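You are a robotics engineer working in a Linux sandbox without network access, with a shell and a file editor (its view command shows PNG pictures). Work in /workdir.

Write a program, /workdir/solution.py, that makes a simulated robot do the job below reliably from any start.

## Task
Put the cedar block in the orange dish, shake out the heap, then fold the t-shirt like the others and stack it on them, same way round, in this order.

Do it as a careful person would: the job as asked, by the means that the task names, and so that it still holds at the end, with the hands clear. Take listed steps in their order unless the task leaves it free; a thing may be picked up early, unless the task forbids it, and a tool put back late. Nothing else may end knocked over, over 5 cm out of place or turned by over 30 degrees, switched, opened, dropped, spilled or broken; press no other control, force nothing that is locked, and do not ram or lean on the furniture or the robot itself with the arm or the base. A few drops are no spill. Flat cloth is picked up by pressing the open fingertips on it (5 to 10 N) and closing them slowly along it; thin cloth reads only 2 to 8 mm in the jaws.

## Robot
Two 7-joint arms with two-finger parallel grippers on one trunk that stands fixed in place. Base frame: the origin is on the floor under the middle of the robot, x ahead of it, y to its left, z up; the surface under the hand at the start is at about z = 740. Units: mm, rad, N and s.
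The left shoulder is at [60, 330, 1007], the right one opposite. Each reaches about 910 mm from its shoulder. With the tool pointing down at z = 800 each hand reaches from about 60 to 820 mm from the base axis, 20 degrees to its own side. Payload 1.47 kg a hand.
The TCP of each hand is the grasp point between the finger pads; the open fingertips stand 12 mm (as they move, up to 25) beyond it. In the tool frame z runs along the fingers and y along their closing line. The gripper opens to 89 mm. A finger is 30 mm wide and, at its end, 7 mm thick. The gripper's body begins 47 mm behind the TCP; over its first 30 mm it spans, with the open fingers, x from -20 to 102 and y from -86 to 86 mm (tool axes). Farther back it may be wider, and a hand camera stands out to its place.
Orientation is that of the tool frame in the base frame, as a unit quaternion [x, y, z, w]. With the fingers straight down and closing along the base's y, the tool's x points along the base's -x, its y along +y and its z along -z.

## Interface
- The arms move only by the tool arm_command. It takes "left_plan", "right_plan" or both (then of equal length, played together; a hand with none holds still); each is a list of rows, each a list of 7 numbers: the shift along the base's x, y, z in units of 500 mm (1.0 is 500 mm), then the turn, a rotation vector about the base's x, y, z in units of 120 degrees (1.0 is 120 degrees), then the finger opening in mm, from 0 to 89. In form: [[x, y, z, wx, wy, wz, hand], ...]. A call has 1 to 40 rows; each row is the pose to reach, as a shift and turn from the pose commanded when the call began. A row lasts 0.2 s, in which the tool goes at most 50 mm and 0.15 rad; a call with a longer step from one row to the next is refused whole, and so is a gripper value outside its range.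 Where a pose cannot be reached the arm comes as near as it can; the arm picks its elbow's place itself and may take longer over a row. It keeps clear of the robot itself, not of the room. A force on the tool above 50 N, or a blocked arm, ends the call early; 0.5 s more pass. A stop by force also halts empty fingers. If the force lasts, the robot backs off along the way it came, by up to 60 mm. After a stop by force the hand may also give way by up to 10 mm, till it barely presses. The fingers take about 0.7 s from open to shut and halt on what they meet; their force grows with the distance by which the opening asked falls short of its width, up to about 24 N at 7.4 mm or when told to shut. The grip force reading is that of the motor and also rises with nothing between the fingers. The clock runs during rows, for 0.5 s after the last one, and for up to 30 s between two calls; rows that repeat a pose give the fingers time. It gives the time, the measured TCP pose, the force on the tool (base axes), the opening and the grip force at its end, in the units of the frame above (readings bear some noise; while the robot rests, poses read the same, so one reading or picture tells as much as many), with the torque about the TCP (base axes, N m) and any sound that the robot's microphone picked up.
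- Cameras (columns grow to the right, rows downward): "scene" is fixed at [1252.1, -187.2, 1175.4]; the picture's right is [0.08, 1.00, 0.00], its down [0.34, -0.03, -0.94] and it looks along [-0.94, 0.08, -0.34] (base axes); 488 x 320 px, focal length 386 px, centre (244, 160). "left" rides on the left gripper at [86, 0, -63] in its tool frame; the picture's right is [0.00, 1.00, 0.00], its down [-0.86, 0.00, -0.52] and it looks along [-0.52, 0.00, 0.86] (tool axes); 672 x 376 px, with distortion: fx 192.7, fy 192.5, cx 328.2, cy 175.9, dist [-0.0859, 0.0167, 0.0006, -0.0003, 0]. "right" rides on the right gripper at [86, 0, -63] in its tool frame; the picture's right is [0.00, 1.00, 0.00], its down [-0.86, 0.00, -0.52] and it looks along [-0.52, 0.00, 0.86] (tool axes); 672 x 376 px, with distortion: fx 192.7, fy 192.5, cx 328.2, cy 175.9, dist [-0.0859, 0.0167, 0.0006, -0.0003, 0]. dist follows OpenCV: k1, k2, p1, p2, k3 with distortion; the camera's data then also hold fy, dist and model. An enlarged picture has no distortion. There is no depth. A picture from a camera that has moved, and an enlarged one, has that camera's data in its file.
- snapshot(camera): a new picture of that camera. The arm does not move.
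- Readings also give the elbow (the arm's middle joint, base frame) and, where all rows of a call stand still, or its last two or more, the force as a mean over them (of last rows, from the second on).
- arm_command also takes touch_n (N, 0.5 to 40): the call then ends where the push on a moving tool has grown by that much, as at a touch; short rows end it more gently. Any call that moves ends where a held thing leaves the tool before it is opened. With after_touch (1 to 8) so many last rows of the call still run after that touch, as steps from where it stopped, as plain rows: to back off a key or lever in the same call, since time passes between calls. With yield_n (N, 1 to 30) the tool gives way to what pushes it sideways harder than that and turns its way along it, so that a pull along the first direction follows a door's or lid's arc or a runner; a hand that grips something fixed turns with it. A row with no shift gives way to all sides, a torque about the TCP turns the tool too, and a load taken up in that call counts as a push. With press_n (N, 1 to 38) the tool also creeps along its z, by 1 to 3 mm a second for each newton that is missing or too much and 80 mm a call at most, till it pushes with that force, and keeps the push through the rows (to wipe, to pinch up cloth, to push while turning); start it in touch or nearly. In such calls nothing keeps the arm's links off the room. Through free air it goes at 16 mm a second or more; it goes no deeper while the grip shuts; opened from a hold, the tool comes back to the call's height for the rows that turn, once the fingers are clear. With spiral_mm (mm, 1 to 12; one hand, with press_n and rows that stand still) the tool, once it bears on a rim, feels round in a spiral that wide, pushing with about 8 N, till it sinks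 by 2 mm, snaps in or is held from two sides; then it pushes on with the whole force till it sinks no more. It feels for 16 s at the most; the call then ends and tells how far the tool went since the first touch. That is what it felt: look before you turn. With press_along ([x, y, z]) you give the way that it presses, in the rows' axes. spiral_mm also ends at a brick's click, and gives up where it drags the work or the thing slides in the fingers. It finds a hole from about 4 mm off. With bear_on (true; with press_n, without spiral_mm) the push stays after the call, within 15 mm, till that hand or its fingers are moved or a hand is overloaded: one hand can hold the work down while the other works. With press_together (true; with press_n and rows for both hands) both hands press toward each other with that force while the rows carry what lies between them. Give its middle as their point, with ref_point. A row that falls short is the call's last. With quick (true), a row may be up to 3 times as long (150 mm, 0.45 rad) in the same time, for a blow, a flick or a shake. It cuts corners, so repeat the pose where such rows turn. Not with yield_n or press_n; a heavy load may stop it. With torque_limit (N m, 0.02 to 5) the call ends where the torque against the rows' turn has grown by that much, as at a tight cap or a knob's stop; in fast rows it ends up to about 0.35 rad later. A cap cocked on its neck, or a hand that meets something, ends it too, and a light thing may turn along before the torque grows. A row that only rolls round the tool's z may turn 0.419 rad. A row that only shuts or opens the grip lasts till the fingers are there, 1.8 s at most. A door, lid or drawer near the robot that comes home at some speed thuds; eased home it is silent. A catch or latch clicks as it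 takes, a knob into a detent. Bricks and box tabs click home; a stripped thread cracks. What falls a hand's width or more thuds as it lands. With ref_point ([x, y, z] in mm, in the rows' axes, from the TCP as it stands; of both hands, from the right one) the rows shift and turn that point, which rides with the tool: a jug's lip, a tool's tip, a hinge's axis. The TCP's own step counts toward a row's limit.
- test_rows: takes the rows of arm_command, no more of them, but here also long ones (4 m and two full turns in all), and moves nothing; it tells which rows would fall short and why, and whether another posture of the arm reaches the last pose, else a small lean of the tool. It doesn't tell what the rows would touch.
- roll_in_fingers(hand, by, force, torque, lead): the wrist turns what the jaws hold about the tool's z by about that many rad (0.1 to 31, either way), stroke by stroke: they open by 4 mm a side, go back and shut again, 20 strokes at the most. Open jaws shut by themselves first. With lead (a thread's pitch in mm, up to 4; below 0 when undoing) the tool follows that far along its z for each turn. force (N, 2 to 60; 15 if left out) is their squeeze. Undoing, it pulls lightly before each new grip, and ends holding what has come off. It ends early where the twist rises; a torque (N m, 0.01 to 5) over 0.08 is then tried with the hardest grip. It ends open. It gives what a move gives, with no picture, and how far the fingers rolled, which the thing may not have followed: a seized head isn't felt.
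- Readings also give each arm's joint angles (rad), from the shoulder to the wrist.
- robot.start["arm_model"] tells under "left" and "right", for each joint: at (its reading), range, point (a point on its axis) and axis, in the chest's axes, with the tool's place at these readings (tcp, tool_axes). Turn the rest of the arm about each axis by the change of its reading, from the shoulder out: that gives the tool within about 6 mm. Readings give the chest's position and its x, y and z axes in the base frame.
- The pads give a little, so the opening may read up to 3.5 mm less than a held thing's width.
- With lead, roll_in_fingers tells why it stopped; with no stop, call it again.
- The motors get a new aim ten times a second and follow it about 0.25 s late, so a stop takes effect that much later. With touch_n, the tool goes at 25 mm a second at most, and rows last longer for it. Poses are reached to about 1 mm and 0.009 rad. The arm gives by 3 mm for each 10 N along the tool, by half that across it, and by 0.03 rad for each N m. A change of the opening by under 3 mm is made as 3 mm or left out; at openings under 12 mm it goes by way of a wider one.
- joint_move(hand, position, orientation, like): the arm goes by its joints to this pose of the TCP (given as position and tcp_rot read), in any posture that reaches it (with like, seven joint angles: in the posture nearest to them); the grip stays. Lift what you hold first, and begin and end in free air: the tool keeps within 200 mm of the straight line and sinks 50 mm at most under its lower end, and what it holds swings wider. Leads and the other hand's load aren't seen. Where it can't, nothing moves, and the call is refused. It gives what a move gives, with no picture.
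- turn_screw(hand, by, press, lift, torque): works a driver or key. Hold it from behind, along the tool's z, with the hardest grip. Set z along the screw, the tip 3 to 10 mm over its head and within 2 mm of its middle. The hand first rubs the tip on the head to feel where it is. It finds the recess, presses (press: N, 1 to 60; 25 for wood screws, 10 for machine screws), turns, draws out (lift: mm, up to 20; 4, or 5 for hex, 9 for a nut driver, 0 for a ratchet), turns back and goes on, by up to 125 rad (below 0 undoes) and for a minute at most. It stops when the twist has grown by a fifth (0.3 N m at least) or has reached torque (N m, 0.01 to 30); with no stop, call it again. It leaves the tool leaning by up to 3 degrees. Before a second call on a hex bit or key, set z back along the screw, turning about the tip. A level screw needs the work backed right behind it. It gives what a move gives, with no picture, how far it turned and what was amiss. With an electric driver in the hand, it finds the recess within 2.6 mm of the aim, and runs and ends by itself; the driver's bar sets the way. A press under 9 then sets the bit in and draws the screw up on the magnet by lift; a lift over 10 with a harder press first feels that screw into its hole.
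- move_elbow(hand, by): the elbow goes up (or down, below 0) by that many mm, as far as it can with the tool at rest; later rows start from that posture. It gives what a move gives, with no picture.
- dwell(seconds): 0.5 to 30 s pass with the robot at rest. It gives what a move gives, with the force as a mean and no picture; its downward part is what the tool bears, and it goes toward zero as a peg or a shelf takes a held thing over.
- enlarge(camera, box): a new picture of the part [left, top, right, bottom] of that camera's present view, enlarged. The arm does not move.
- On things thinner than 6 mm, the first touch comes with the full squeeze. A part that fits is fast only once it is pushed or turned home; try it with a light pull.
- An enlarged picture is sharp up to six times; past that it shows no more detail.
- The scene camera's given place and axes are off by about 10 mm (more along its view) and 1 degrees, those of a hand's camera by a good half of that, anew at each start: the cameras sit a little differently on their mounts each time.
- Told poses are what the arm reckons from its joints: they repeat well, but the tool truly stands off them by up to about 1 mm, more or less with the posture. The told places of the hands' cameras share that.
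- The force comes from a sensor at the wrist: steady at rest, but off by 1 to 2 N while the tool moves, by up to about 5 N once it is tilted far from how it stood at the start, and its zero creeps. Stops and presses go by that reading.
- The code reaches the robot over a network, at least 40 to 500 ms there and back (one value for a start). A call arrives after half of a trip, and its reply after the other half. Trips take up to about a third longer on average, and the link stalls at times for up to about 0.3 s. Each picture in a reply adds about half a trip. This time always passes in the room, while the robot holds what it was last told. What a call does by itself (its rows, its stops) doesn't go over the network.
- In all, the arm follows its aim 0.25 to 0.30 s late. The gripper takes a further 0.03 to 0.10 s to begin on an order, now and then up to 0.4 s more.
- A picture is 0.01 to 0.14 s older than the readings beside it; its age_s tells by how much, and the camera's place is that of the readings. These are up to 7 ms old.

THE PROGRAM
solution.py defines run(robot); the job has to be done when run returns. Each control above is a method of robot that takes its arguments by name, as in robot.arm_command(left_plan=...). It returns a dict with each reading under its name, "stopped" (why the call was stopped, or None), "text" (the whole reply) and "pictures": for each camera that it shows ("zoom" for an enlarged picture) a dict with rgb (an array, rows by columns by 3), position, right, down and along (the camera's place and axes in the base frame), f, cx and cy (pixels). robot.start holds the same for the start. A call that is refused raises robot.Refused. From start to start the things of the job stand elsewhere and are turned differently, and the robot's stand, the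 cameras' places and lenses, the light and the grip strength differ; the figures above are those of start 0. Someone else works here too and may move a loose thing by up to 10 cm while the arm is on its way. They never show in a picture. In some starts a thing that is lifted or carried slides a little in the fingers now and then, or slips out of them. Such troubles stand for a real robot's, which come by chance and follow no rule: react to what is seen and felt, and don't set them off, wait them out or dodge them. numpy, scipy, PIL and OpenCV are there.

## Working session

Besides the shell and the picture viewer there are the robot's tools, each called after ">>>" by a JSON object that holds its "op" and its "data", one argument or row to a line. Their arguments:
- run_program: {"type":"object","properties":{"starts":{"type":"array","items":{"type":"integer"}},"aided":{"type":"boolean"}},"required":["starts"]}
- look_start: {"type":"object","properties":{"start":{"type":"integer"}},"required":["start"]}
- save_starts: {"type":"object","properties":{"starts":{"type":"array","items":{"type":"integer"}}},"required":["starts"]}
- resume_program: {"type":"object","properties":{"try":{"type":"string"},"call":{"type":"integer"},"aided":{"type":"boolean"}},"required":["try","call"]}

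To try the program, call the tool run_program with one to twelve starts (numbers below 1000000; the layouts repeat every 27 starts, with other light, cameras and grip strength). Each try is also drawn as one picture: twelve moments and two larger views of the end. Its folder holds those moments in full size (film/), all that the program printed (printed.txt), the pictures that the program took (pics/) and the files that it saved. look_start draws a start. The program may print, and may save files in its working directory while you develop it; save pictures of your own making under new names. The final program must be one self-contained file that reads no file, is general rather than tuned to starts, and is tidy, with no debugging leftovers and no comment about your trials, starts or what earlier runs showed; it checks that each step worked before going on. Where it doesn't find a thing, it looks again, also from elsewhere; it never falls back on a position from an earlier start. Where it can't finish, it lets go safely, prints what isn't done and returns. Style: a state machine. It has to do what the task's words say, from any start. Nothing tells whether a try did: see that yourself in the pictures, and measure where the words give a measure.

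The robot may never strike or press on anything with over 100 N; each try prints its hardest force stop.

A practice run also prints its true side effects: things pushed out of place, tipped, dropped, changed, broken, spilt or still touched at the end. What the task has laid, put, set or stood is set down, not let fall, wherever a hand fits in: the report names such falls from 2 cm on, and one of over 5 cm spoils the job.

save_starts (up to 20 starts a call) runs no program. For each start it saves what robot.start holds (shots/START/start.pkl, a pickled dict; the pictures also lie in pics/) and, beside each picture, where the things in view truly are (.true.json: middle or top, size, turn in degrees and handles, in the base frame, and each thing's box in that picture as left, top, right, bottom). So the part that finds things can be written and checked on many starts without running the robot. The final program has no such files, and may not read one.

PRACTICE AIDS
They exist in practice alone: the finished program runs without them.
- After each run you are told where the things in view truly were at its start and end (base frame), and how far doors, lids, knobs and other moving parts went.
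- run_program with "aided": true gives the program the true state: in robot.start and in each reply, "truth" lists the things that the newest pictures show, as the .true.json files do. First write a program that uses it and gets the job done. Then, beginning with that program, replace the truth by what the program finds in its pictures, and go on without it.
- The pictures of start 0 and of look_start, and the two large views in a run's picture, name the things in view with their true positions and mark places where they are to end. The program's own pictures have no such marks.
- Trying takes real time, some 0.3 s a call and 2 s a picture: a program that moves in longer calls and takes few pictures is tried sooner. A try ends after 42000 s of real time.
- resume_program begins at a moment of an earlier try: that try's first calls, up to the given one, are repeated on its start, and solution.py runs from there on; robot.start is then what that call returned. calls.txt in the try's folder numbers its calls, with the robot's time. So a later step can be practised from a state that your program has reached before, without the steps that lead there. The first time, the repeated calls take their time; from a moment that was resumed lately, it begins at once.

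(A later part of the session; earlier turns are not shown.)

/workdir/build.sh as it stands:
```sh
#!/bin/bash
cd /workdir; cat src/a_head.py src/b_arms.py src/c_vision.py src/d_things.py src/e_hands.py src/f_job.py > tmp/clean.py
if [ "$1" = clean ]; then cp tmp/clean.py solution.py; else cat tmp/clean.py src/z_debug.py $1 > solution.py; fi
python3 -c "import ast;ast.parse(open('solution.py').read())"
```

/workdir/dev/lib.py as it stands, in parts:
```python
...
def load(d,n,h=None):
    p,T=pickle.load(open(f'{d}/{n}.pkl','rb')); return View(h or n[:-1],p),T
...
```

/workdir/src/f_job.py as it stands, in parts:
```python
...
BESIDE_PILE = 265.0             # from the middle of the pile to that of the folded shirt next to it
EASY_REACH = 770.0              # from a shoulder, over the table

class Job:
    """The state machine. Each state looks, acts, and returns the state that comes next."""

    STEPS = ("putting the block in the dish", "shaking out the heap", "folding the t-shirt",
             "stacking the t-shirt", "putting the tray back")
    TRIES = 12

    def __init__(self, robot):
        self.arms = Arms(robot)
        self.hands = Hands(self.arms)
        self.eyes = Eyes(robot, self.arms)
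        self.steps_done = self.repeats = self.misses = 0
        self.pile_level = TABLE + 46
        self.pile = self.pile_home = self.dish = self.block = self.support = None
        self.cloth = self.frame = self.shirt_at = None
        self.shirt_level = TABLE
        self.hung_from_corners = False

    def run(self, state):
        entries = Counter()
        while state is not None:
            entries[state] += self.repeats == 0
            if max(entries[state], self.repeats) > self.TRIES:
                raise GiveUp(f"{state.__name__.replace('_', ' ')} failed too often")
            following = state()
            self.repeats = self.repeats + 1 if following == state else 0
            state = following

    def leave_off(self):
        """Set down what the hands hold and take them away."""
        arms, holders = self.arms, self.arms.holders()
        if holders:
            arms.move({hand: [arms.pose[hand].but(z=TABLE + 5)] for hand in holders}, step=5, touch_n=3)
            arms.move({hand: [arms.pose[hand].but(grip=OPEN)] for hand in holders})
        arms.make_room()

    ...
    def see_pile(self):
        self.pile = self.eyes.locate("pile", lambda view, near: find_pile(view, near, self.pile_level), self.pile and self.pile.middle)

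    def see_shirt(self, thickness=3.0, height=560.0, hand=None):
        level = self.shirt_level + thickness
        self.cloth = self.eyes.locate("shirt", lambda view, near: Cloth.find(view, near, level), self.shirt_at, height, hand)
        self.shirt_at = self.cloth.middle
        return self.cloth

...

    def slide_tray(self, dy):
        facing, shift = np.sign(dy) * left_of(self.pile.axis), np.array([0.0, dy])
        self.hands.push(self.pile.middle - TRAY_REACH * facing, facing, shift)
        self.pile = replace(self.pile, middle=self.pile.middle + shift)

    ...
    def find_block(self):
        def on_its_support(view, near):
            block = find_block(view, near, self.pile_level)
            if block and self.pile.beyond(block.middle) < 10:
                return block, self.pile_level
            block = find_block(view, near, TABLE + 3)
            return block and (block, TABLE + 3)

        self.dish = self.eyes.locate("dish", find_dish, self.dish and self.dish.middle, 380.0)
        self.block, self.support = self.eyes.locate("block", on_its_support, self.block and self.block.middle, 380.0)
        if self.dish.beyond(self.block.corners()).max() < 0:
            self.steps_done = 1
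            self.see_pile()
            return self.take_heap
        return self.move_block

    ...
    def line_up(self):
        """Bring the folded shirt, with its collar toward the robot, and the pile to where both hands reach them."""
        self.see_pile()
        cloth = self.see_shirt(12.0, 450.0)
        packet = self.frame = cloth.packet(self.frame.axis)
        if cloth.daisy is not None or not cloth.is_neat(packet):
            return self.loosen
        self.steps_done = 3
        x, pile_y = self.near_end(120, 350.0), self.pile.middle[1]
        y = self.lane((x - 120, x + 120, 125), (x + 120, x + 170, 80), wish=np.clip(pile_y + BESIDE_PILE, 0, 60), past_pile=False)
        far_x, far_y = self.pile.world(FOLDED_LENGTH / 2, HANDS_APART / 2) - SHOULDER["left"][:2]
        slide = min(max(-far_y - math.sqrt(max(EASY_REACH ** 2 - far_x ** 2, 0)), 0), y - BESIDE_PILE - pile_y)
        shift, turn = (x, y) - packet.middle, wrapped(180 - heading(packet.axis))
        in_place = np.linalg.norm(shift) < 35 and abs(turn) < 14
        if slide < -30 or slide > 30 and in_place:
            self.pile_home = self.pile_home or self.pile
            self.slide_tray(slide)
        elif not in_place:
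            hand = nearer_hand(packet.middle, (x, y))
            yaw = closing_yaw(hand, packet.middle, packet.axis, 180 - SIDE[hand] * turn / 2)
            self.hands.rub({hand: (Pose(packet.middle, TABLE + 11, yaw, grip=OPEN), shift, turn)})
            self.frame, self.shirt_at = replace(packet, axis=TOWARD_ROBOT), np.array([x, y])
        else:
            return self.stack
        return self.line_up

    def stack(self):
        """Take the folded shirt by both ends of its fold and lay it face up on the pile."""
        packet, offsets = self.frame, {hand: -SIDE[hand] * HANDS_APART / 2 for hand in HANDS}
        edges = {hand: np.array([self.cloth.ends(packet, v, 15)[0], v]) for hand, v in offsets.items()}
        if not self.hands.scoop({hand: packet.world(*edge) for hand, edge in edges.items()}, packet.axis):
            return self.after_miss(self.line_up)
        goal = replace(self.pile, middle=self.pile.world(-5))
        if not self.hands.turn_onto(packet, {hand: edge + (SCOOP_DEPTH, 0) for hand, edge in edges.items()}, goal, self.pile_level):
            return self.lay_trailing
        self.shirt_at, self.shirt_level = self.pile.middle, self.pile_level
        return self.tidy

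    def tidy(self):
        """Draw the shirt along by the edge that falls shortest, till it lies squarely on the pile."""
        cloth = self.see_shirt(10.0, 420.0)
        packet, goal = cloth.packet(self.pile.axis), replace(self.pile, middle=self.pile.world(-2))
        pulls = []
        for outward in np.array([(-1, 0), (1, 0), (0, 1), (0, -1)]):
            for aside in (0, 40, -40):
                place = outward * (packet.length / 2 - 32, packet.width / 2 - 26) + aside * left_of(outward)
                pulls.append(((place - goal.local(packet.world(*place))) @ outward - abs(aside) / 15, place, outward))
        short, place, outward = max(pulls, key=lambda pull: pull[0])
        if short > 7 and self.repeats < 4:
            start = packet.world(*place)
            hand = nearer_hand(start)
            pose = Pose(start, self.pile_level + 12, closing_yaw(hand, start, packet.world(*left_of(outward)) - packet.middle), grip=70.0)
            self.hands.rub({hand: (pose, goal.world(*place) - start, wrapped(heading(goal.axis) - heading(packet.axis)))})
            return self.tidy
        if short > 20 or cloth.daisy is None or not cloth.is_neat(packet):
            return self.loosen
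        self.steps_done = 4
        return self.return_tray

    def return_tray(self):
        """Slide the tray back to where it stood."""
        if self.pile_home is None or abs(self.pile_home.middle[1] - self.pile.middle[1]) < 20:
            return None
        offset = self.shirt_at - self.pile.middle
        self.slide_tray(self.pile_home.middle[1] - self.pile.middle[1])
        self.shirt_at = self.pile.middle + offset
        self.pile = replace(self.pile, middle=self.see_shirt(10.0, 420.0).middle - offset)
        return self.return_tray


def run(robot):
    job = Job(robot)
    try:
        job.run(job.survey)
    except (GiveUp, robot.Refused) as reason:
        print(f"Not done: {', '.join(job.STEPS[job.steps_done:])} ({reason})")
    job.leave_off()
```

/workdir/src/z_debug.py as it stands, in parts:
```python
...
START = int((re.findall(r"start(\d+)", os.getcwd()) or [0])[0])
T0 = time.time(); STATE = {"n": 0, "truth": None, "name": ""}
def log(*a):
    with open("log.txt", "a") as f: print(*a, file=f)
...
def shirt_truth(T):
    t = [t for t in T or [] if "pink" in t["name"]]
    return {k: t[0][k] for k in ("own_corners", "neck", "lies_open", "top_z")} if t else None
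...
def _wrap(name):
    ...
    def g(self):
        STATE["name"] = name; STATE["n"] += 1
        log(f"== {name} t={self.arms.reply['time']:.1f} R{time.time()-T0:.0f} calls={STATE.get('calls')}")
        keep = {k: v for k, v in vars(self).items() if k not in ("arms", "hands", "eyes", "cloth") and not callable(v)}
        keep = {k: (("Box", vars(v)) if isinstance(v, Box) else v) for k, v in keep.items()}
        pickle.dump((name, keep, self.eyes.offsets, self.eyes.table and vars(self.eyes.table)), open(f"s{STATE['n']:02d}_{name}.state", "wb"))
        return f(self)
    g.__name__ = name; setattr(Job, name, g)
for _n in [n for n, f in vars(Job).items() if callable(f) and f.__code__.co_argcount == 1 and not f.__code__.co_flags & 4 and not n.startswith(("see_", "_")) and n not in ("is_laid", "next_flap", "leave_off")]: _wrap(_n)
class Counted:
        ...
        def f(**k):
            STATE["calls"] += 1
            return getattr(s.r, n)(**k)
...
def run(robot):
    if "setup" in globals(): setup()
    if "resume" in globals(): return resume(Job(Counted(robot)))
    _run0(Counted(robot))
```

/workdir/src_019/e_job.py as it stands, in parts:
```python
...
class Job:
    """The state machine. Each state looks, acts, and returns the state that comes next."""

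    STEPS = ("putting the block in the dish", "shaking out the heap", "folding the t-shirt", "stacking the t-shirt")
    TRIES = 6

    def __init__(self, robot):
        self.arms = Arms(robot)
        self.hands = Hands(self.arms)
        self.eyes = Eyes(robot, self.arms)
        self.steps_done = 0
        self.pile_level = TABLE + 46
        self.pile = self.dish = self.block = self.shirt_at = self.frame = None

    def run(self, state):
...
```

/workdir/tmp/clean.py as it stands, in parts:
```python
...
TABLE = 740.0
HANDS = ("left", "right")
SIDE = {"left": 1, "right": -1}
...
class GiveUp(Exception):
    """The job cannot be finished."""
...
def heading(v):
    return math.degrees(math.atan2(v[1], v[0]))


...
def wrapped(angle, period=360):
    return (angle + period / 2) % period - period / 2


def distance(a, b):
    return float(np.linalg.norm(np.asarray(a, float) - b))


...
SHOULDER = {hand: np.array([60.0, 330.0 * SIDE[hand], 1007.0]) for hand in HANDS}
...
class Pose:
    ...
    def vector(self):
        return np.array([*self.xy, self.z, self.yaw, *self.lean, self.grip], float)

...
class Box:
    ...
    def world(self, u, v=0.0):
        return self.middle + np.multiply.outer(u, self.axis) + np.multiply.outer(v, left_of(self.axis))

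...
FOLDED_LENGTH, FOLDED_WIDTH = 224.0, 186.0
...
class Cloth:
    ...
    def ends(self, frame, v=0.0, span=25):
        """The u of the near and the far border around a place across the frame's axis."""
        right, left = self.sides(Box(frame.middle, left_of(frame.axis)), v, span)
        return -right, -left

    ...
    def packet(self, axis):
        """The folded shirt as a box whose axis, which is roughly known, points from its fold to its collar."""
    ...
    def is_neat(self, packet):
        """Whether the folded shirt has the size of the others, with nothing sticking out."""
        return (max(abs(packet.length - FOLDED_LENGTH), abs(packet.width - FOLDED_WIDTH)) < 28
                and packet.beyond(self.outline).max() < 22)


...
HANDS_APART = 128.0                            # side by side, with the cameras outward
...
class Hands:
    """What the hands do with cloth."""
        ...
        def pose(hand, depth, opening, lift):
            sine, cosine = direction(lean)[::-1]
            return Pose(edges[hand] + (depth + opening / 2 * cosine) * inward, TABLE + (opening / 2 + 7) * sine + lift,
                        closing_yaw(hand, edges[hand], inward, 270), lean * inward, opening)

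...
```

```bash
cd /workdir; for s in 13 15 25 5 9 14 24; do echo "#### $s"; sed -n '/^lane/,$p' runs/022_start$s/log.txt | grep -v "  view" | grep -E "^==|lane|reach|block|short|Sound|sound|w0.0|,73[0-9]," | grep -v "changed by as" | cut -c1-230; cat runs/022_start$s/printed.txt; done | awk '{print substr($0,1,175)}' | grep -v "== line_up\|== tidy\|== return" | head -90
```

```text
#### 13
lane 255.0 0.0
  t=72.6 R257 r[379,-530,731,-262,0,0,89] w88.8 F[0,-1,0] J[0.4,0.3,-0.9] 
== stack t=83.6 R296 calls=52
  t=91.6 R321 l[443,55,746,264,-35,4,0] w0.0 F[0,1,0] J[-0.0,0.9,0.7] r[431,-72,746,-276,-35,4,0] w0.0 F[0,0,0] J[0.1,0.7,0.4] 
  t=96.7 R339 l[462,-325,1017,279,14,-22,0] w0.0 F[0,0,0] J[-1.7,-0.9,2.1] r[484,-459,1018,-261,1,0,0] w0.0 F[0,0,0] J[-0.1,-0.1,-0.2] 
  t=100.4 R352 l[253,-360,799,279,6,-3,0] w0.0 F[1,0,0] J[-1.4,-1.2,2.2] r[273,-492,799,-260,5,1,0] w0.0 F[-1,0,0] J[-0.4,-0.5,-0.4] 
  t=104.7 R365 l[206,-316,910,280,7,-5,32] w32.0 F[0,0,0] J[-1.2,-0.8,2.3] r[246,-568,929,-260,5,1,32] w32.0 F[0,0,0] J[-0.4,-0.7,-0.5]  left hand out of reach, approached as 
  t=126.2 R437 r[339,-306,731,-81,0,0,89] w88.8 F[-1,1,1] J[0.8,-0.1,-0.8] 
#### 15
lane 255.0 -95.0
== stack t=92.4 R310 calls=50
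  t=95.8 R321 l[445,54,899,264,-33,4,0] w0.0 F[0,0,0] J[-0.1,0.7,0.9] r[434,-73,900,-276,-33,4,0] w0.0 F[1,-1,0] J[-0.2,0.5,0.7] 
  t=96.7 R326 l[446,55,880,265,-33,3,0] w0.0 F[0,0,0] J[-0.1,0.7,0.9] r[433,-73,881,-275,-33,3,0] w0.0 F[1,0,0] J[-0.1,0.5,0.7] 
  t=101.9 R348 l[493,-303,1018,280,15,-21,0] w0.0 F[0,0,0] J[-1.7,-0.9,2.1] r[516,-437,1018,-261,0,0,0] w0.0 F[0,0,0] J[-0.3,-0.0,0.1] 
  t=105.7 R361 l[294,-336,808,280,12,0,0] w0.0 F[0,0,0] J[-1.4,-1.2,2.1] r[305,-470,799,-260,12,2,0] w0.0 F[0,0,0] J[-0.4,-0.5,-0.2]  left hand out of reach, approached as far
  t=134.5 R464 r[370,-557,730,-81,0,0,89] w88.9 F[0,0,0] J[-0.0,0.2,-0.6] 
#### 25
lane 255.0 0.0
== stack t=59.3 R212 calls=40
  t=68.9 R244 l[443,55,745,264,-34,4,0] w0.0 F[-1,0,0] J[-2.0,-1.1,2.2] r[430,-72,745,-276,-35,4,0] w0.0 F[0,0,1] J[0.8,0.7,-0.5] 
  t=73.7 R264 l[460,-285,1018,270,11,-17,0] w0.0 F[0,0,0] J[-1.6,-1.0,1.8] r[460,-421,1019,-270,0,0,0] w0.0 F[0,-1,0] J[1.1,-0.6,-1.0] 
  t=77.3 R274 l[247,-285,799,270,4,0,0] w0.0 F[0,1,0] J[-1.1,-1.2,1.9] r[247,-418,799,-270,4,0,0] w0.0 F[0,-1,0] J[0.2,-1.2,-1.0] 
#### 5
lane 255.0 10.0
== stack t=62.8 R231 calls=40
  t=75.5 R275 l[444,54,745,264,-35,3,0] w0.0 F[0,0,0] J[0.6,0.8,-0.2] r[431,-72,746,-276,-35,4,0] w0.0 F[0,0,1] J[0.1,0.7,0.4] 
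  t=80.5 R289 l[465,-307,1018,267,12,-20,0] w0.0 F[0,0,0] J[1.0,0.7,0.0] r[459,-443,1018,-273,0,0,0] w0.0 F[0,0,0] J[-0.1,-0.2,-0.2] 
  t=84.3 R301 l[252,-299,799,268,4,0,0] w0.0 F[0,0,0] J[1.3,0.8,0.0] r[246,-432,798,-273,4,0,0] w0.0 F[0,0,0] J[-0.4,-0.9,-0.3] 
#### 9
lane 356.055075015932 25.0
  t=92.5 R292 r[535,-433,731,-256,0,0,89] w88.8 F[0,0,0] J[-0.1,0.4,-0.2] 
== stack t=103.9 R327 calls=52
  t=115.0 R360 l[540,55,744,264,-28,3,0] w0.0 F[0,0,0] J[0.5,1.0,-0.1] r[526,-72,744,-276,-28,3,0] w0.0 F[0,-1,0] J[0.3,0.8,0.1] 
  t=120.0 R379 l[595,-219,1018,285,18,-19,0] w0.0 F[0,0,0] J[0.8,0.7,-0.0] r[632,-350,1018,-254,0,0,0] w0.0 F[0,0,0] J[0.1,0.3,-0.2] 
  t=123.5 R394 l[440,-263,842,285,23,5,0] w0.0 F[0,0,0] J[1.3,0.9,-0.3] r[464,-394,832,-254,24,6,0] w0.0 F[0,0,0] J[0.2,-0.2,-0.4]  left hand out of reach, approached as far a
  t=125.3 R402 l[390,-278,801,285,0,0,0] w0.0 F[0,-1,0] J[1.1,1.0,-0.1] r[426,-406,799,-254,0,0,0] w0.0 F[0,0,0] J[-0.0,-0.1,-0.2] 
  t=153.3 R489 r[468,-256,731,-74,0,0,89] w88.8 F[0,1,0] J[0.5,0.3,-0.3] 
#### 14
lane 354.1183063945088 165.0
== stack t=61.4 R214 calls=40
  t=74.4 R259 l[537,85,744,264,-30,3,0] w0.0 F[0,0,0] J[0.5,0.9,-0.1] r[526,-42,744,-276,-30,3,0] w0.0 F[-1,1,0] J[0.4,0.9,0.0] 
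  t=79.8 R279 l[599,-148,1018,280,13,-12,0] w0.0 F[0,0,0] J[0.8,0.6,-0.0] r[622,-282,1018,-260,0,0,0] w0.0 F[0,0,0] J[0.3,0.3,-0.2] 
  t=83.7 R291 l[389,-188,799,280,29,5,0] w0.0 F[0,0,0] J[1.8,0.7,-0.7] r[411,-318,799,-260,30,5,0] w0.0 F[0,0,1] J[0.4,-0.3,-0.5] 
#### 24
lane 305.0713855223324 -145.0
  t=83.1 R285 r[441,-450,730,-271,0,0,89] w88.8 F[-1,0,0] J[-0.3,0.2,-0.0] 
== stack t=89.8 R305 calls=47
  t=93.2 R318 l[491,30,901,264,-33,3,0] w0.0 F[0,0,0] J[0.3,0.8,0.3] r[479,-98,900,-276,-33,3,0] w0.0 F[0,0,0] J[-0.0,0.6,0.5] 
  t=94.4 R321 l[491,30,880,264,-33,3,0] w0.0 F[0,0,0] J[0.3,0.8,0.3] r[478,-97,880,-276,-33,4,0] w0.0 F[0,0,0] J[-0.0,0.6,0.5] 
  t=99.2 R339 l[549,-259,1018,270,17,-20,0] w0.0 F[0,0,0] J[0.7,0.7,0.4] r[551,-396,1019,-269,0,0,0] w0.0 F[0,0,0] J[-0.2,0.0,0.1] 
  t=103.7 R359 l[337,-263,800,271,23,0,0] w0.0 F[-1,0,1] J[1.5,0.7,-0.3] r[337,-395,799,-270,22,1,0] w0.0 F[0,0,1] J[0.1,-0.7,-0.8] 
  t=138.4 R486 r[433,-610,730,-90,0,0,89] w88.8 F[0,0,0] J[-0.9,0.4,0.3] 
```

```bash
cd /workdir; for s in 13 15 9; do echo "#### $s"; sed -n '/^== stack/,/^== tidy/p' runs/022_start$s/log.txt | grep -v "  view" | cut -c1-420; done; grep -n "out of reach" runs/022_start*/log.txt | cut -c1-60
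```

```text
#### 13
== stack t=83.6 R296 calls=52
  t=86.1 R303 l[469,53,901,264,-35,4,37] w36.8 F[0,1,0] J[-0.0,0.8,0.8] r[455,-75,900,-276,-35,4,37] w36.0 F[-1,0,0] J[0.0,0.6,0.5] 
  t=87.6 R308 l[468,52,762,264,-35,3,37] w36.8 F[0,1,0] J[-0.0,1.0,0.7] r[458,-75,763,-276,-35,4,37] w36.0 F[0,0,0] J[0.1,0.7,0.4] 
  t=89.2 R313 l[469,53,753,264,-35,3,37] w36.4 F[0,1,1] J[-0.0,1.0,0.7] r[457,-75,753,-276,-35,3,37] w36.0 F[0,0,1] J[0.1,0.8,0.4] stopped in row 5 (left hand): the force on the tool changed by as much as w
  t=91.6 R321 l[443,55,746,264,-35,4,0] w0.0 F[0,1,0] J[-0.0,0.9,0.7] r[431,-72,746,-276,-35,4,0] w0.0 F[0,0,0] J[0.1,0.7,0.4] 
  t=96.7 R339 l[462,-325,1017,279,14,-22,0] w0.0 F[0,0,0] J[-1.7,-0.9,2.1] r[484,-459,1018,-261,1,0,0] w0.0 F[0,0,0] J[-0.1,-0.1,-0.2] 
  t=100.4 R352 l[253,-360,799,279,6,-3,0] w0.0 F[1,0,0] J[-1.4,-1.2,2.2] r[273,-492,799,-260,5,1,0] w0.0 F[-1,0,0] J[-0.4,-0.5,-0.4] 
  t=103.0 R358 l[215,-366,859,280,7,-5,32] w32.0 F[0,0,0] J[-1.4,-1.0,2.4] r[235,-498,859,-260,5,1,32] w32.0 F[0,0,0] J[-0.5,-0.9,-0.4] 
  t=104.7 R365 l[206,-316,910,280,7,-5,32] w32.0 F[0,0,0] J[-1.2,-0.8,2.3] r[246,-568,929,-260,5,1,32] w32.0 F[0,0,0] J[-0.4,-0.7,-0.5]  left hand out of reach, approached as far as the arm can: row 1 (row 1: the arm would meet the other arm; short by 26.0 mm and 0.0 rad)
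== tidy t=104.7 R365 calls=60
#### 15
== stack t=92.4 R310 calls=50
  t=95.8 R321 l[445,54,899,264,-33,4,0] w0.0 F[0,0,0] J[-0.1,0.7,0.9] r[434,-73,900,-276,-33,4,0] w0.0 F[1,-1,0] J[-0.2,0.5,0.7] 
  t=96.7 R326 l[446,55,880,265,-33,3,0] w0.0 F[0,0,0] J[-0.1,0.7,0.9] r[433,-73,881,-275,-33,3,0] w0.0 F[1,0,0] J[-0.1,0.5,0.7] 
  t=101.9 R348 l[493,-303,1018,280,15,-21,0] w0.0 F[0,0,0] J[-1.7,-0.9,2.1] r[516,-437,1018,-261,0,0,0] w0.0 F[0,0,0] J[-0.3,-0.0,0.1] 
  t=105.7 R361 l[294,-336,808,280,12,0,0] w0.0 F[0,0,0] J[-1.4,-1.2,2.1] r[305,-470,799,-260,12,2,0] w0.0 F[0,0,0] J[-0.4,-0.5,-0.2]  left hand out of reach, approached as far as the arm can: row 15 (row 15: the arm would meet the other arm; short by 14.0 mm and 0.0 rad)
  t=108.2 R368 l[256,-343,868,280,12,0,32] w31.9 F[0,0,0] J[-1.4,-1.0,2.3] r[267,-476,859,-260,12,2,32] w31.9 F[0,0,0] J[-0.6,-0.9,-0.2] 
  t=109.5 R372 l[251,-274,938,280,12,0,32] w31.9 F[0,0,0] J[-1.1,-0.8,2.1] r[273,-546,929,-260,12,2,32] w31.9 F[0,0,0] J[-0.6,-0.7,-0.3] 
== tidy t=109.5 R372 calls=56
#### 9
== stack t=103.9 R327 calls=52
  t=106.9 R335 l[561,53,900,264,-23,0,45] w44.8 F[0,0,0] J[0.5,0.8,-0.1] r[548,-74,900,-276,-28,3,45] w44.8 F[1,-1,0] J[0.3,0.8,0.1] 
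  t=109.4 R344 l[560,52,763,264,-28,3,45] w44.8 F[0,0,0] J[0.5,1.1,-0.1] r[547,-75,761,-276,-28,3,45] w44.8 F[1,-1,0] J[0.3,0.9,0.1] 
  t=111.4 R350 l[560,53,752,265,-28,3,45] w44.8 F[0,0,1] J[0.5,1.1,-0.1] r[548,-75,752,-276,-28,3,45] w44.8 F[0,-1,0] J[0.3,0.9,0.1] stopped in row 5 (right hand): the force on the tool changed by as much as 
  t=115.0 R360 l[540,55,744,264,-28,3,0] w0.0 F[0,0,0] J[0.5,1.0,-0.1] r[526,-72,744,-276,-28,3,0] w0.0 F[0,-1,0] J[0.3,0.8,0.1] 
  t=120.0 R379 l[595,-219,1018,285,18,-19,0] w0.0 F[0,0,0] J[0.8,0.7,-0.0] r[632,-350,1018,-254,0,0,0] w0.0 F[0,0,0] J[0.1,0.3,-0.2] 
  t=123.5 R394 l[440,-263,842,285,23,5,0] w0.0 F[0,0,0] J[1.3,0.9,-0.3] r[464,-394,832,-254,24,6,0] w0.0 F[0,0,0] J[0.2,-0.2,-0.4]  left hand out of reach, approached as far as the arm can: row 12 (row 12: the arm would meet the other arm; short by 15.0 mm and 0.017 rad)
  t=125.3 R402 l[390,-278,801,285,0,0,0] w0.0 F[0,-1,0] J[1.1,1.0,-0.1] r[426,-406,799,-254,0,0,0] w0.0 F[0,0,0] J[-0.0,-0.1,-0.2] 
  t=127.4 R409 l[353,-286,859,285,0,0,32] w31.9 F[0,0,0] J[1.2,0.9,-0.1] r[389,-416,859,-254,0,0,32] w31.9 F[0,0,0] J[-0.1,-0.3,-0.2] 
  t=128.8 R414 l[336,-220,931,285,0,0,32] w31.9 F[0,0,0] J[1.2,0.5,-0.1] r[408,-483,929,-254,0,0,32] w31.9 F[0,0,0] J[-0.1,-0.3,-0.3] 
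== tidy t=128.8 R414 calls=61
runs/022_start13/log.txt:59:  t=104.7 R365 l[206,-316,910,28
runs/022_start15/log.txt:53:  t=105.7 R361 l[294,-336,808,28
runs/022_start9/log.txt:57:  t=123.5 R394 l[440,-263,842,285
```

```bash
cd /workdir; python3 - <<'E'
s=open('src/f_job.py').read()
def rep(a,b):
    global s
    assert s.count(a)==1,(s.count(a),a)
    s=s.replace(a,b)
rep('''    STEPS = ("putting the block in the dish", "shaking out the heap", "folding the t-shirt",
             "stacking the t-shirt", "putting the tray back")
    TRIES = 12
''','''    STEPS = ("putting the block in the dish", "shaking out the heap", "folding the t-shirt", "stacking the t-shirt")
    TRIES = 12
    FRESH_STARTS = 3
''')
rep("self.steps_done = self.repeats = self.misses = 0","self.steps_done = self.repeats = self.misses = self.fresh_starts = 0")
rep('''        entries = Counter()
        while''','''        entries, self.repeats = Counter(), 0
        while''')
rep('''    def slide_tray(self, dy):''','''    def tray_is_away(self):
        return self.pile_home is not None and abs(self.pile_home.middle[1] - self.pile.middle[1]) > 20

    def slide_tray(self, dy):''')
rep('''        self.steps_done = 1
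        cloth = self.see_shirt(5.0, 480.0)
''','''        self.fresh_starts += self.repeats == 0
        if self.fresh_starts > self.FRESH_STARTS:
            raise GiveUp("the shirt went wrong too often")
        self.steps_done = 1
        cloth = self.see_shirt(5.0, 480.0)
''')
rep('''        if cloth.daisy is not None or not cloth.is_neat(packet):
            return self.loosen
''','''        if (cloth.daisy is not None or not cloth.is_neat(packet)) and self.fresh_starts < self.FRESH_STARTS:
            return self.loosen
''')
rep('''        far_x, far_y = self.pile.world(FOLDED_LENGTH / 2, HANDS_APART / 2) - SHOULDER["left"][:2]
        slide = min(max(-far_y - math.sqrt(max(EASY_REACH ** 2 - far_x ** 2, 0)), 0), y - BESIDE_PILE - pile_y)
        shift, turn = (x, y) - packet.middle, wrapped(180 - heading(packet.axis))
        in_place = np.linalg.norm(shift) < 35 and abs(turn) < 14
        if slide < -30 or slide > 30 and in_place:
''','''        slide = y - BESIDE_PILE - pile_y
        too_far = distance(self.pile.world(FOLDED_LENGTH / 2, HANDS_APART / 2), SHOULDER["left"][:2]) > EASY_REACH
        shift, turn = (x, y) - packet.middle, wrapped(180 - heading(packet.axis))
        in_place = np.linalg.norm(shift) < 35 and abs(turn) < 14
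        if slide < -30 or slide > 30 and too_far and in_place:
''')
rep("EASY_REACH = 770.0 ","EASY_REACH = 790.0 ")
rep('''        packet, offsets = self.frame, {hand: -SIDE[hand] * HANDS_APART / 2 for hand in HANDS}
        edges = {hand: np.array([self.cloth.ends(packet, v, 15)[0], v]) for hand, v in offsets.items()}
''','''        packet, half = self.frame, np.clip(self.frame.width / 2 - 24, HANDS_APART / 2, 69)
        edges = {hand: np.array([self.cloth.ends(packet, -SIDE[hand] * half, 15)[0], -SIDE[hand] * half]) for hand in HANDS}
''')
rep('''        if self.pile_home is None or abs(self.pile_home.middle[1] - self.pile.middle[1]) < 20:
            return None
        offset = self.shirt_at - self.pile.middle
        self.slide_tray(self.pile_home.middle[1] - self.pile.middle[1])
        self.shirt_at = self.pile.middle + offset
        self.pile = replace(self.pile, middle=self.see_shirt(10.0, 420.0).middle - offset)
        return self.return_tray
''','''        if not self.tray_is_away():
            return None
        offset = self.shirt_at - self.pile.middle
        self.slide_tray(self.pile_home.middle[1] - self.pile.middle[1])
        if self.shirt_level > TABLE:
            self.shirt_at = self.pile.middle + offset
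            self.pile = replace(self.pile, middle=self.see_shirt(10.0, 420.0).middle - offset)
        else:
            self.see_pile()
        return self.return_tray
''')
rep('''        self.steps_done = 4
        return self.return_tray
''','''        self.steps_done = 4
        return None
''')
rep('''    try:
        job.run(job.survey)
    except (GiveUp, robot.Refused) as reason:
        print(f"Not done: {', '.join(job.STEPS[job.steps_done:])} ({reason})")
    job.leave_off()''','''    for first in (job.survey, job.return_tray):
        try:
            job.run(first)
        except (GiveUp, robot.Refused) as reason:
            print(f"Stopped: {reason}")
        job.leave_off()
    undone = job.STEPS[job.steps_done:] + ("putting the tray back",) * job.tray_is_away()
    print("Not done: " + ", ".join(undone) if undone else "Done.")''')
rep("return self.pile_home is not None and abs(self.pile_home.middle[1] - self.pile.middle[1]) > 20","return self.pile_home is not None and math.fabs(self.pile_home.middle[1] - self.pile.middle[1]) > 20")
open('src/f_job.py','w').write(s)
s=open('src/z_debug.py').read()
rep('''("is_laid", "next_flap", "leave_off")''','''("is_laid", "next_flap", "leave_off", "tray_is_away")''')
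rep('''        return f(self)
    g.__name__''','''        if self.arms.reply["time"] > CAP.get(name, 9999): raise GiveUp("time cap")
        return f(self)
    g.__name__''')
rep('''T0 = time.time();''','''CAP = {"loosen": 260, "take_heap": 280, "lay_flat": 300, "swap_sides": 280, "fold_in_half": 420, "stack": 470}
T0 = time.time();''')
open('src/z_debug.py','w').write(s)
E
cat dev/v3.py; cat dev/mock.py | head -70; ./build.sh clean; python3 dev/mock.py 2>&1 | tail -40
```

```text
def _slide(job, dy):
    arms, pile = job.arms, job.pile
    way = np.sign(dy); across = left_of(pile.axis)
    edge = pile.world(0, -way * 110)
    pose = Pose(edge - way * 40 * across, TABLE - 8, yaw_near("right", edge, heading(-way * across), 360), grip=OPEN)
    arms.make_room("right")
    arms.approach({"right": pose.shifted(dz=70)})
    arms.move({"right": [pose.shifted(dz=20), pose]})
    log("touch")
    arms.move({"right": [pose.shifted(way * 45 * across)]}, step=5, touch_n=1.5)
    log("push")
    p = arms.pose["right"]
    ok = arms.move({"right": [p.shifted((0, dy))]}, step=14, rest=1)
    log("pushed", ok)
    p = arms.pose["right"]
    arms.move({"right": [p.shifted((0, -way * 15)), p.shifted((0, -way * 15), 80)]})
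    job.pile = replace(pile, middle=pile.middle + (0, dy))
def resume(job):
    job.survey()
    def show(tag):
        r = job.arms.robot.enlarge(camera="right", box=Eyes.CLOSE)
        log(tag, "est", job.pile.middle.round(), round(heading(job.pile.axis), 1), [(t["name"], t.get("centre") or t.get("top"), t.get("yaw")) for t in r.get("truth") or []])
    show("start"); home = job.pile
    dy = max(-350 - home.middle[1], 120)
    _slide(job, dy); job.see_pile(); show("out")
    _slide(job, home.middle[1] - job.pile.middle[1]); job.see_pile(); show("back")
exec(open('/workdir/dev/lib.py').read())
import json
class Refused(Exception): pass
class Mock:
    Refused=Refused
    def __init__(s,n):
        s.start=pickle.load(open(f'shots/{n}/start.pkl','rb')); s.r=dict(s.start); s.rows=0; s.calls=0; s.job=None; s.state=''; s.warn={}; s.t={}
    def w(s,k,v):
        k=s.state+':'+k; s.warn[k]=max(s.warn.get(k,0),round(v))
    def joint_move(s,**k): return s.r
    def snapshot(s,**k): return s.r
    def arm_command(s,**k):
        r=dict(s.r); r['stopped']=None; s.calls+=1; track={}
        for h in HANDS:
            P=k.get(h+'_plan')
            if P is None: continue
            P=np.array(P); assert 1<=len(P)<=40
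            q=3 if k.get('quick') else 1
            d=np.diff(np.vstack([np.zeros(3),P[:,:3]*500]),axis=0); R=Rotation.from_rotvec(np.vstack([np.zeros(3),P[:,3:6]*math.radians(120)]))
            a=(R[1:]*R[:-1].inv()).magnitude()
            if np.linalg.norm(d,axis=1).max()>50*q: s.w('STEP',np.linalg.norm(d,axis=1).max())
            if a.max()>0.15*q: s.w('TURN',a.max()*100)
            p0=np.array(s.r[h+'_position']); R0=Rotation.from_quat(s.r[h+'_tcp_rot']); yaw=s.job.arms.pose[h].yaw; track[h]=[]
            for i,row in enumerate(P):
                pos=p0+row[:3]*500; rot=R[i+1]*R0
                f=rot.apply([0,0,1]); tip=pos+25*f
                lean=math.degrees(math.acos(np.clip(-f[2],-1,1)))*unit(f[:2]); y=heading((tilt(lean).inv()*rot).apply([-1,0,0])); yaw+=wrapped(y-yaw)
                pose=Pose(tip[:2],tip[2],yaw,lean); track[h].append(pose)
                j=SIDE[h]*(yaw-azimuth(h,tip[:2]))
                if not 12<j<348: s.w('J7'+h[0],abs(j-180))
                if out_of_reach(h,pose)>8: s.w('reach'+h[0],out_of_reach(h,pose))
                if tip[2]<770 and np.linalg.norm(lean)>22 and s.state not in('stack','fold_sides'): s.w('lowlean'+h[0],np.linalg.norm(lean))
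                if k.get('touch_n') and s.state=='move_block' and tip[2]<(782 if row[6]>50 else 748): r['stopped']='touch'; break
                if k.get('touch_n') and s.state in('line_up','return_tray') and tip[2]<728: r['stopped']='touch'; break
            r[h+'_position']=pos.tolist(); r[h+'_tcp_rot']=rot.as_quat().tolist(); r[h+'_joint angles']=[0]*6+[math.radians(j-180)]
            r[h+'_grip_width']=max(P[-1,6],3.0) if s.state!='move_block' else max(P[-1,6],37)
            n=len(P)
        for i in range(n):
            ps=[(track[h][min(i,len(track[h])-1)] if h in track else s.job.arms.pose[h]) for h in HANDS]
            pts=[np.array([p.behind_tip(l) for l in (90,180,270)]+[p.behind_tip(90)+p.rotation().apply([70,0,0])]) for p in ps]
            g=np.linalg.norm(pts[0][:,None]-pts[1],axis=2).min()
            if g<120: s.w('close',120-g)
        s.t[s.state]=s.t.get(s.state,0)+n*0.2+0.8
        s.r=r; return r
def synth(frame,half,white=False):
    half=np.array(half); poly=np.vstack([half,half[::-1]*(1,-1)])
    W=frame.world(*poly.T); org=W.mean(axis=0)-460; rgb=np.zeros((613,613,3),'u1'); rgb[:]=(110,135,150)
    cv2.fillPoly(rgb,[np.round((W-org)/1.5).astype('i4')],(220,130,160))
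    if white: cv2.circle(rgb,tuple(np.round((frame.world(150)-org)/1.5).astype(int).tolist()),25,(230,230,230),-1)
    top=Map(rgb,org,1.5); return Cloth(top,top.patches(top.shirt,8000,gap=8)[0],frame.world(150) if white else None)
FULL=[(0,0),HEM_CORNER,ARMPIT,CUFF_LOW,CUFF_TIP,SHOULDER_POINT,COLLAR_TIP,NAPE]
def truth(n):
    T={}
    for f in glob.glob(f'shots/{n}/pics/*.true.json'):
        J=json.load(open(f)); J=J if isinstance(J,list) else J.get('things',J.get('truth'))
        for t in J: T.setdefault(t['name'],t)
    return list(T.values())
def synth2(frame,left,right,white=False):
    poly=np.vstack([left,np.array(right)[::-1]*(1,-1)])
    W=frame.world(*poly.T); org=W.mean(axis=0)-460; rgb=np.zeros((613,613,3),'u1'); rgb[:]=(110,135,150)
    cv2.fillPoly(rgb,[np.round((W-org)/1.5).astype('i4')],(220,130,160))
    top=Map(rgb,org,1.5); return Cloth(top,top.patches(top.shirt,8000,gap=8)[0],None)
HALF1=[(0,0),(0,91),(60,100),(245,160),(245,198),(318,245),SHOULDER_POINT,COLLAR_TIP,NAPE]
HALF2=[(0,0),(0,91),(408,93),COLLAR_TIP,NAPE]
PACK=[(-112,0),(-112,92),(87,94),(112,52),(101,0)]
def go(n,face=True,script=None):
    T=truth(n); m=Mock(n); job=Job(m); m.job=job
    ctr=lambda k:np.array(thing(T,k).get('centre') or thing(T,k).get('top'))[:2]
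    pile=Box(ctr('teal'),direction(thing(T,'teal')['yaw']+90),217,180); dish=Box(ctr('dish'),direction(thing(T,'dish')['yaw']),120,90); tray=ctr('teal')
    job.eyes.table=Box(np.array([min(175+50*round((tray[0]-345)/50),325)+400,tray[1]+830-650]),direction(90),1300,800)
0 25 142 {survey:J7r: 171, lane: (0.0), at: ([354.0, -1.0], [354.0, -265.0], 226)}
1 24 134 {lane: (65.0), stack:J7l: 175, at: ([350.0, -0.0], [404.0, -336.0], 0)}
2 25 141 {drag: [-90.0, -43.0], lane: (55.0), at: ([395.0, -0.0], [467.0, -330.0], 0)}
3 24 135 {survey:J7r: 176, lane: (0.0), stack:J7l: 169, at: ([350.0, -0.0], [333.0, -358.0], 0)}
4 26 148 {drag: [-135.0, -37.0], lane: (45.0), at: ([449.0, -1.0], [499.0, -265.0], 69)}
5 24 134 {lane: (15.0), at: ([350.0, -0.0], [349.0, -370.0], 0)}
6 25 142 {survey:J7r: 170, lane: (0.0), at: ([354.0, -1.0], [399.0, -265.0], 141)}
7 24 134 {lane: (55.0), at: ([350.0, -0.0], [415.0, -331.0], 0)}
8 25 138 {lane: (-60.0), at: ([399.0, -1.0], [450.0, -265.0], 361)}
9 26 148 {drag: [-159.0, -15.0], lane: (25.0), at: ([449.0, -1.0], [504.0, -265.0], 115)}
10 25 138 {lane: (-50.0), at: ([354.0, -1.0], [401.0, -265.0], 352)}
11 25 139 {drag: [-94.0, -58.0], lane: (115.0), at: ([395.0, -0.0], [450.0, -279.0], 0)}
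12 25 141 {lane: (0.0), at: ([354.0, -1.0], [419.0, -265.0], 181)}
13 25 141 {lane: (0.0), stack:J7l: 171, at: ([354.0, -1.0], [362.0, -265.0], 168)}
14 25 140 {drag: [-153.0, -129.0], take_heap:lowleanr: 24, lay_flat:reachr: 14, lane: (165.0), fold_in_half:lowleanr: 38, at: ([445.0, 30.0], [500.0, -234.0], 0)}
15 25 137 {lane: (-115.0), at: ([354.0, -1.0], [399.0, -265.0], 418)}
16 25 141 {drag: [-57.0, -40.0], lane: (10.0), at: ([350.0, -0.0], [408.0, -376.0], 0)}
17 25 141 {lane: (0.0), at: ([399.0, -1.0], [465.0, -265.0], 134)}
18 25 141 {lane: (20.0), at: ([399.0, -1.0], [433.0, -265.0], 96)}
19 25 142 {lane: (10.0), at: ([354.0, -1.0], [407.0, -265.0], 109)}
20 25 142 {take_heap:lowleanr: 26, lane: (15.0), at: ([399.0, -1.0], [469.0, -265.0], 105)}
21 25 141 {survey:J7r: 174, lane: (0.0), at: ([399.0, -1.0], [436.0, -265.0], 188)}
22 26 153 {drag: [-160.0, -300.0], lay_flat:reachr: 13, lane: (330.0), fold_in_half:lowleanr: 42, fold_in_half:reachr: 19, at: ([350.0, 165.0], [335.0, -100.0], -84)}
23 25 142 {survey:J7r: 179, lane: (0.0), at: ([354.0, -1.0], [399.0, -265.0], 187)}
24 26 143 {drag: [-126.0, 33.0], lane: (-170.0), at: ([399.0, -51.0], [441.0, -315.0], 423)}
25 24 134 {lane: (0.0), at: ([350.0, -0.0], [346.0, -353.0], 0)}
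26 25 140 {drag: [-108.0, -90.0], lay_flat:reachr: 14, lane: (165.0), fold_in_half:lowleanr: 38, at: ([445.0, 25.0], [499.0, -238.0], 0)}
['survey', 'find_block', 'move_block', 'find_block', 'take_heap', 'take_heap', 'shake_out', 'judge_shirt', 'lay_flat', 'judge_shirt', 'spread_sleeves', 'spread_sleeves', 'fold_sides', 'fold_sides', 'fold_sides', 'fold_sides', 'fold_sides', 'fold_in_half', 'line_up', 'line_up', 'stack', 'tidy', 'tidy', 'tidy', 'tidy'] {'survey': 27, 'find_block': 10, 'move_block': 14, 'take_heap': 26, 'shake_out': 17, 'judge_shirt': 10, 'lay_flat': 20, 'spread_sleeves': 13, 'fold_sides': 55, 'fold_in_half': 15, 'line_up': 32, 'stack': 20, 'tidy': 33}
```

```bash
cd /workdir; cat > dev/v5.py <<'E'
def _scene(self):
    robot = self.arms.robot; c = robot.start["pictures"]["scene"]
    p = np.mean([self.arms.pose[h].vector()[:3] for h in HANDS], axis=0); p[2] = max(p[2] - 110, 810)
    d = p - c["position"]; x = c["cx"] + c["f"] * (d @ c["right"]) / (d @ c["along"]); y = c["cy"] + c["f"] * (d @ c["down"]) / (d @ c["along"])
    x = int(np.clip(x, 100, 388)); y = int(np.clip(y, 75, 245))
    r = robot.enlarge(camera="scene", box=[x - 100, y - 75, x + 100, y + 75]); STATE["n"] += 1
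    cv2.imwrite(f"n{STATE['n']:02d}.png", r["pictures"]["zoom"]["rgb"][..., ::-1]); log("  note", shirt_truth(r.get("truth")))
Hands.note = _scene
E
./build.sh dev/v5.py; python3 -c "
import pickle;s=pickle.load(open('shots/0/start.pkl','rb'));print({k:v for k,v in s['pictures']['scene'].items() if k!='rgb'})"
```

```text
{'position': array([1252.1, -187.2, 1175.4]), 'right': array([0.0845, 0.9964, 0.    ]), 'down': array([ 0.337 , -0.0286, -0.9411]), 'along': array([-0.9377,  0.0795, -0.3382]), 'f': 386.0, 'cx': 244.0, 'cy': 160.0, 'age_s': 0.048}
```

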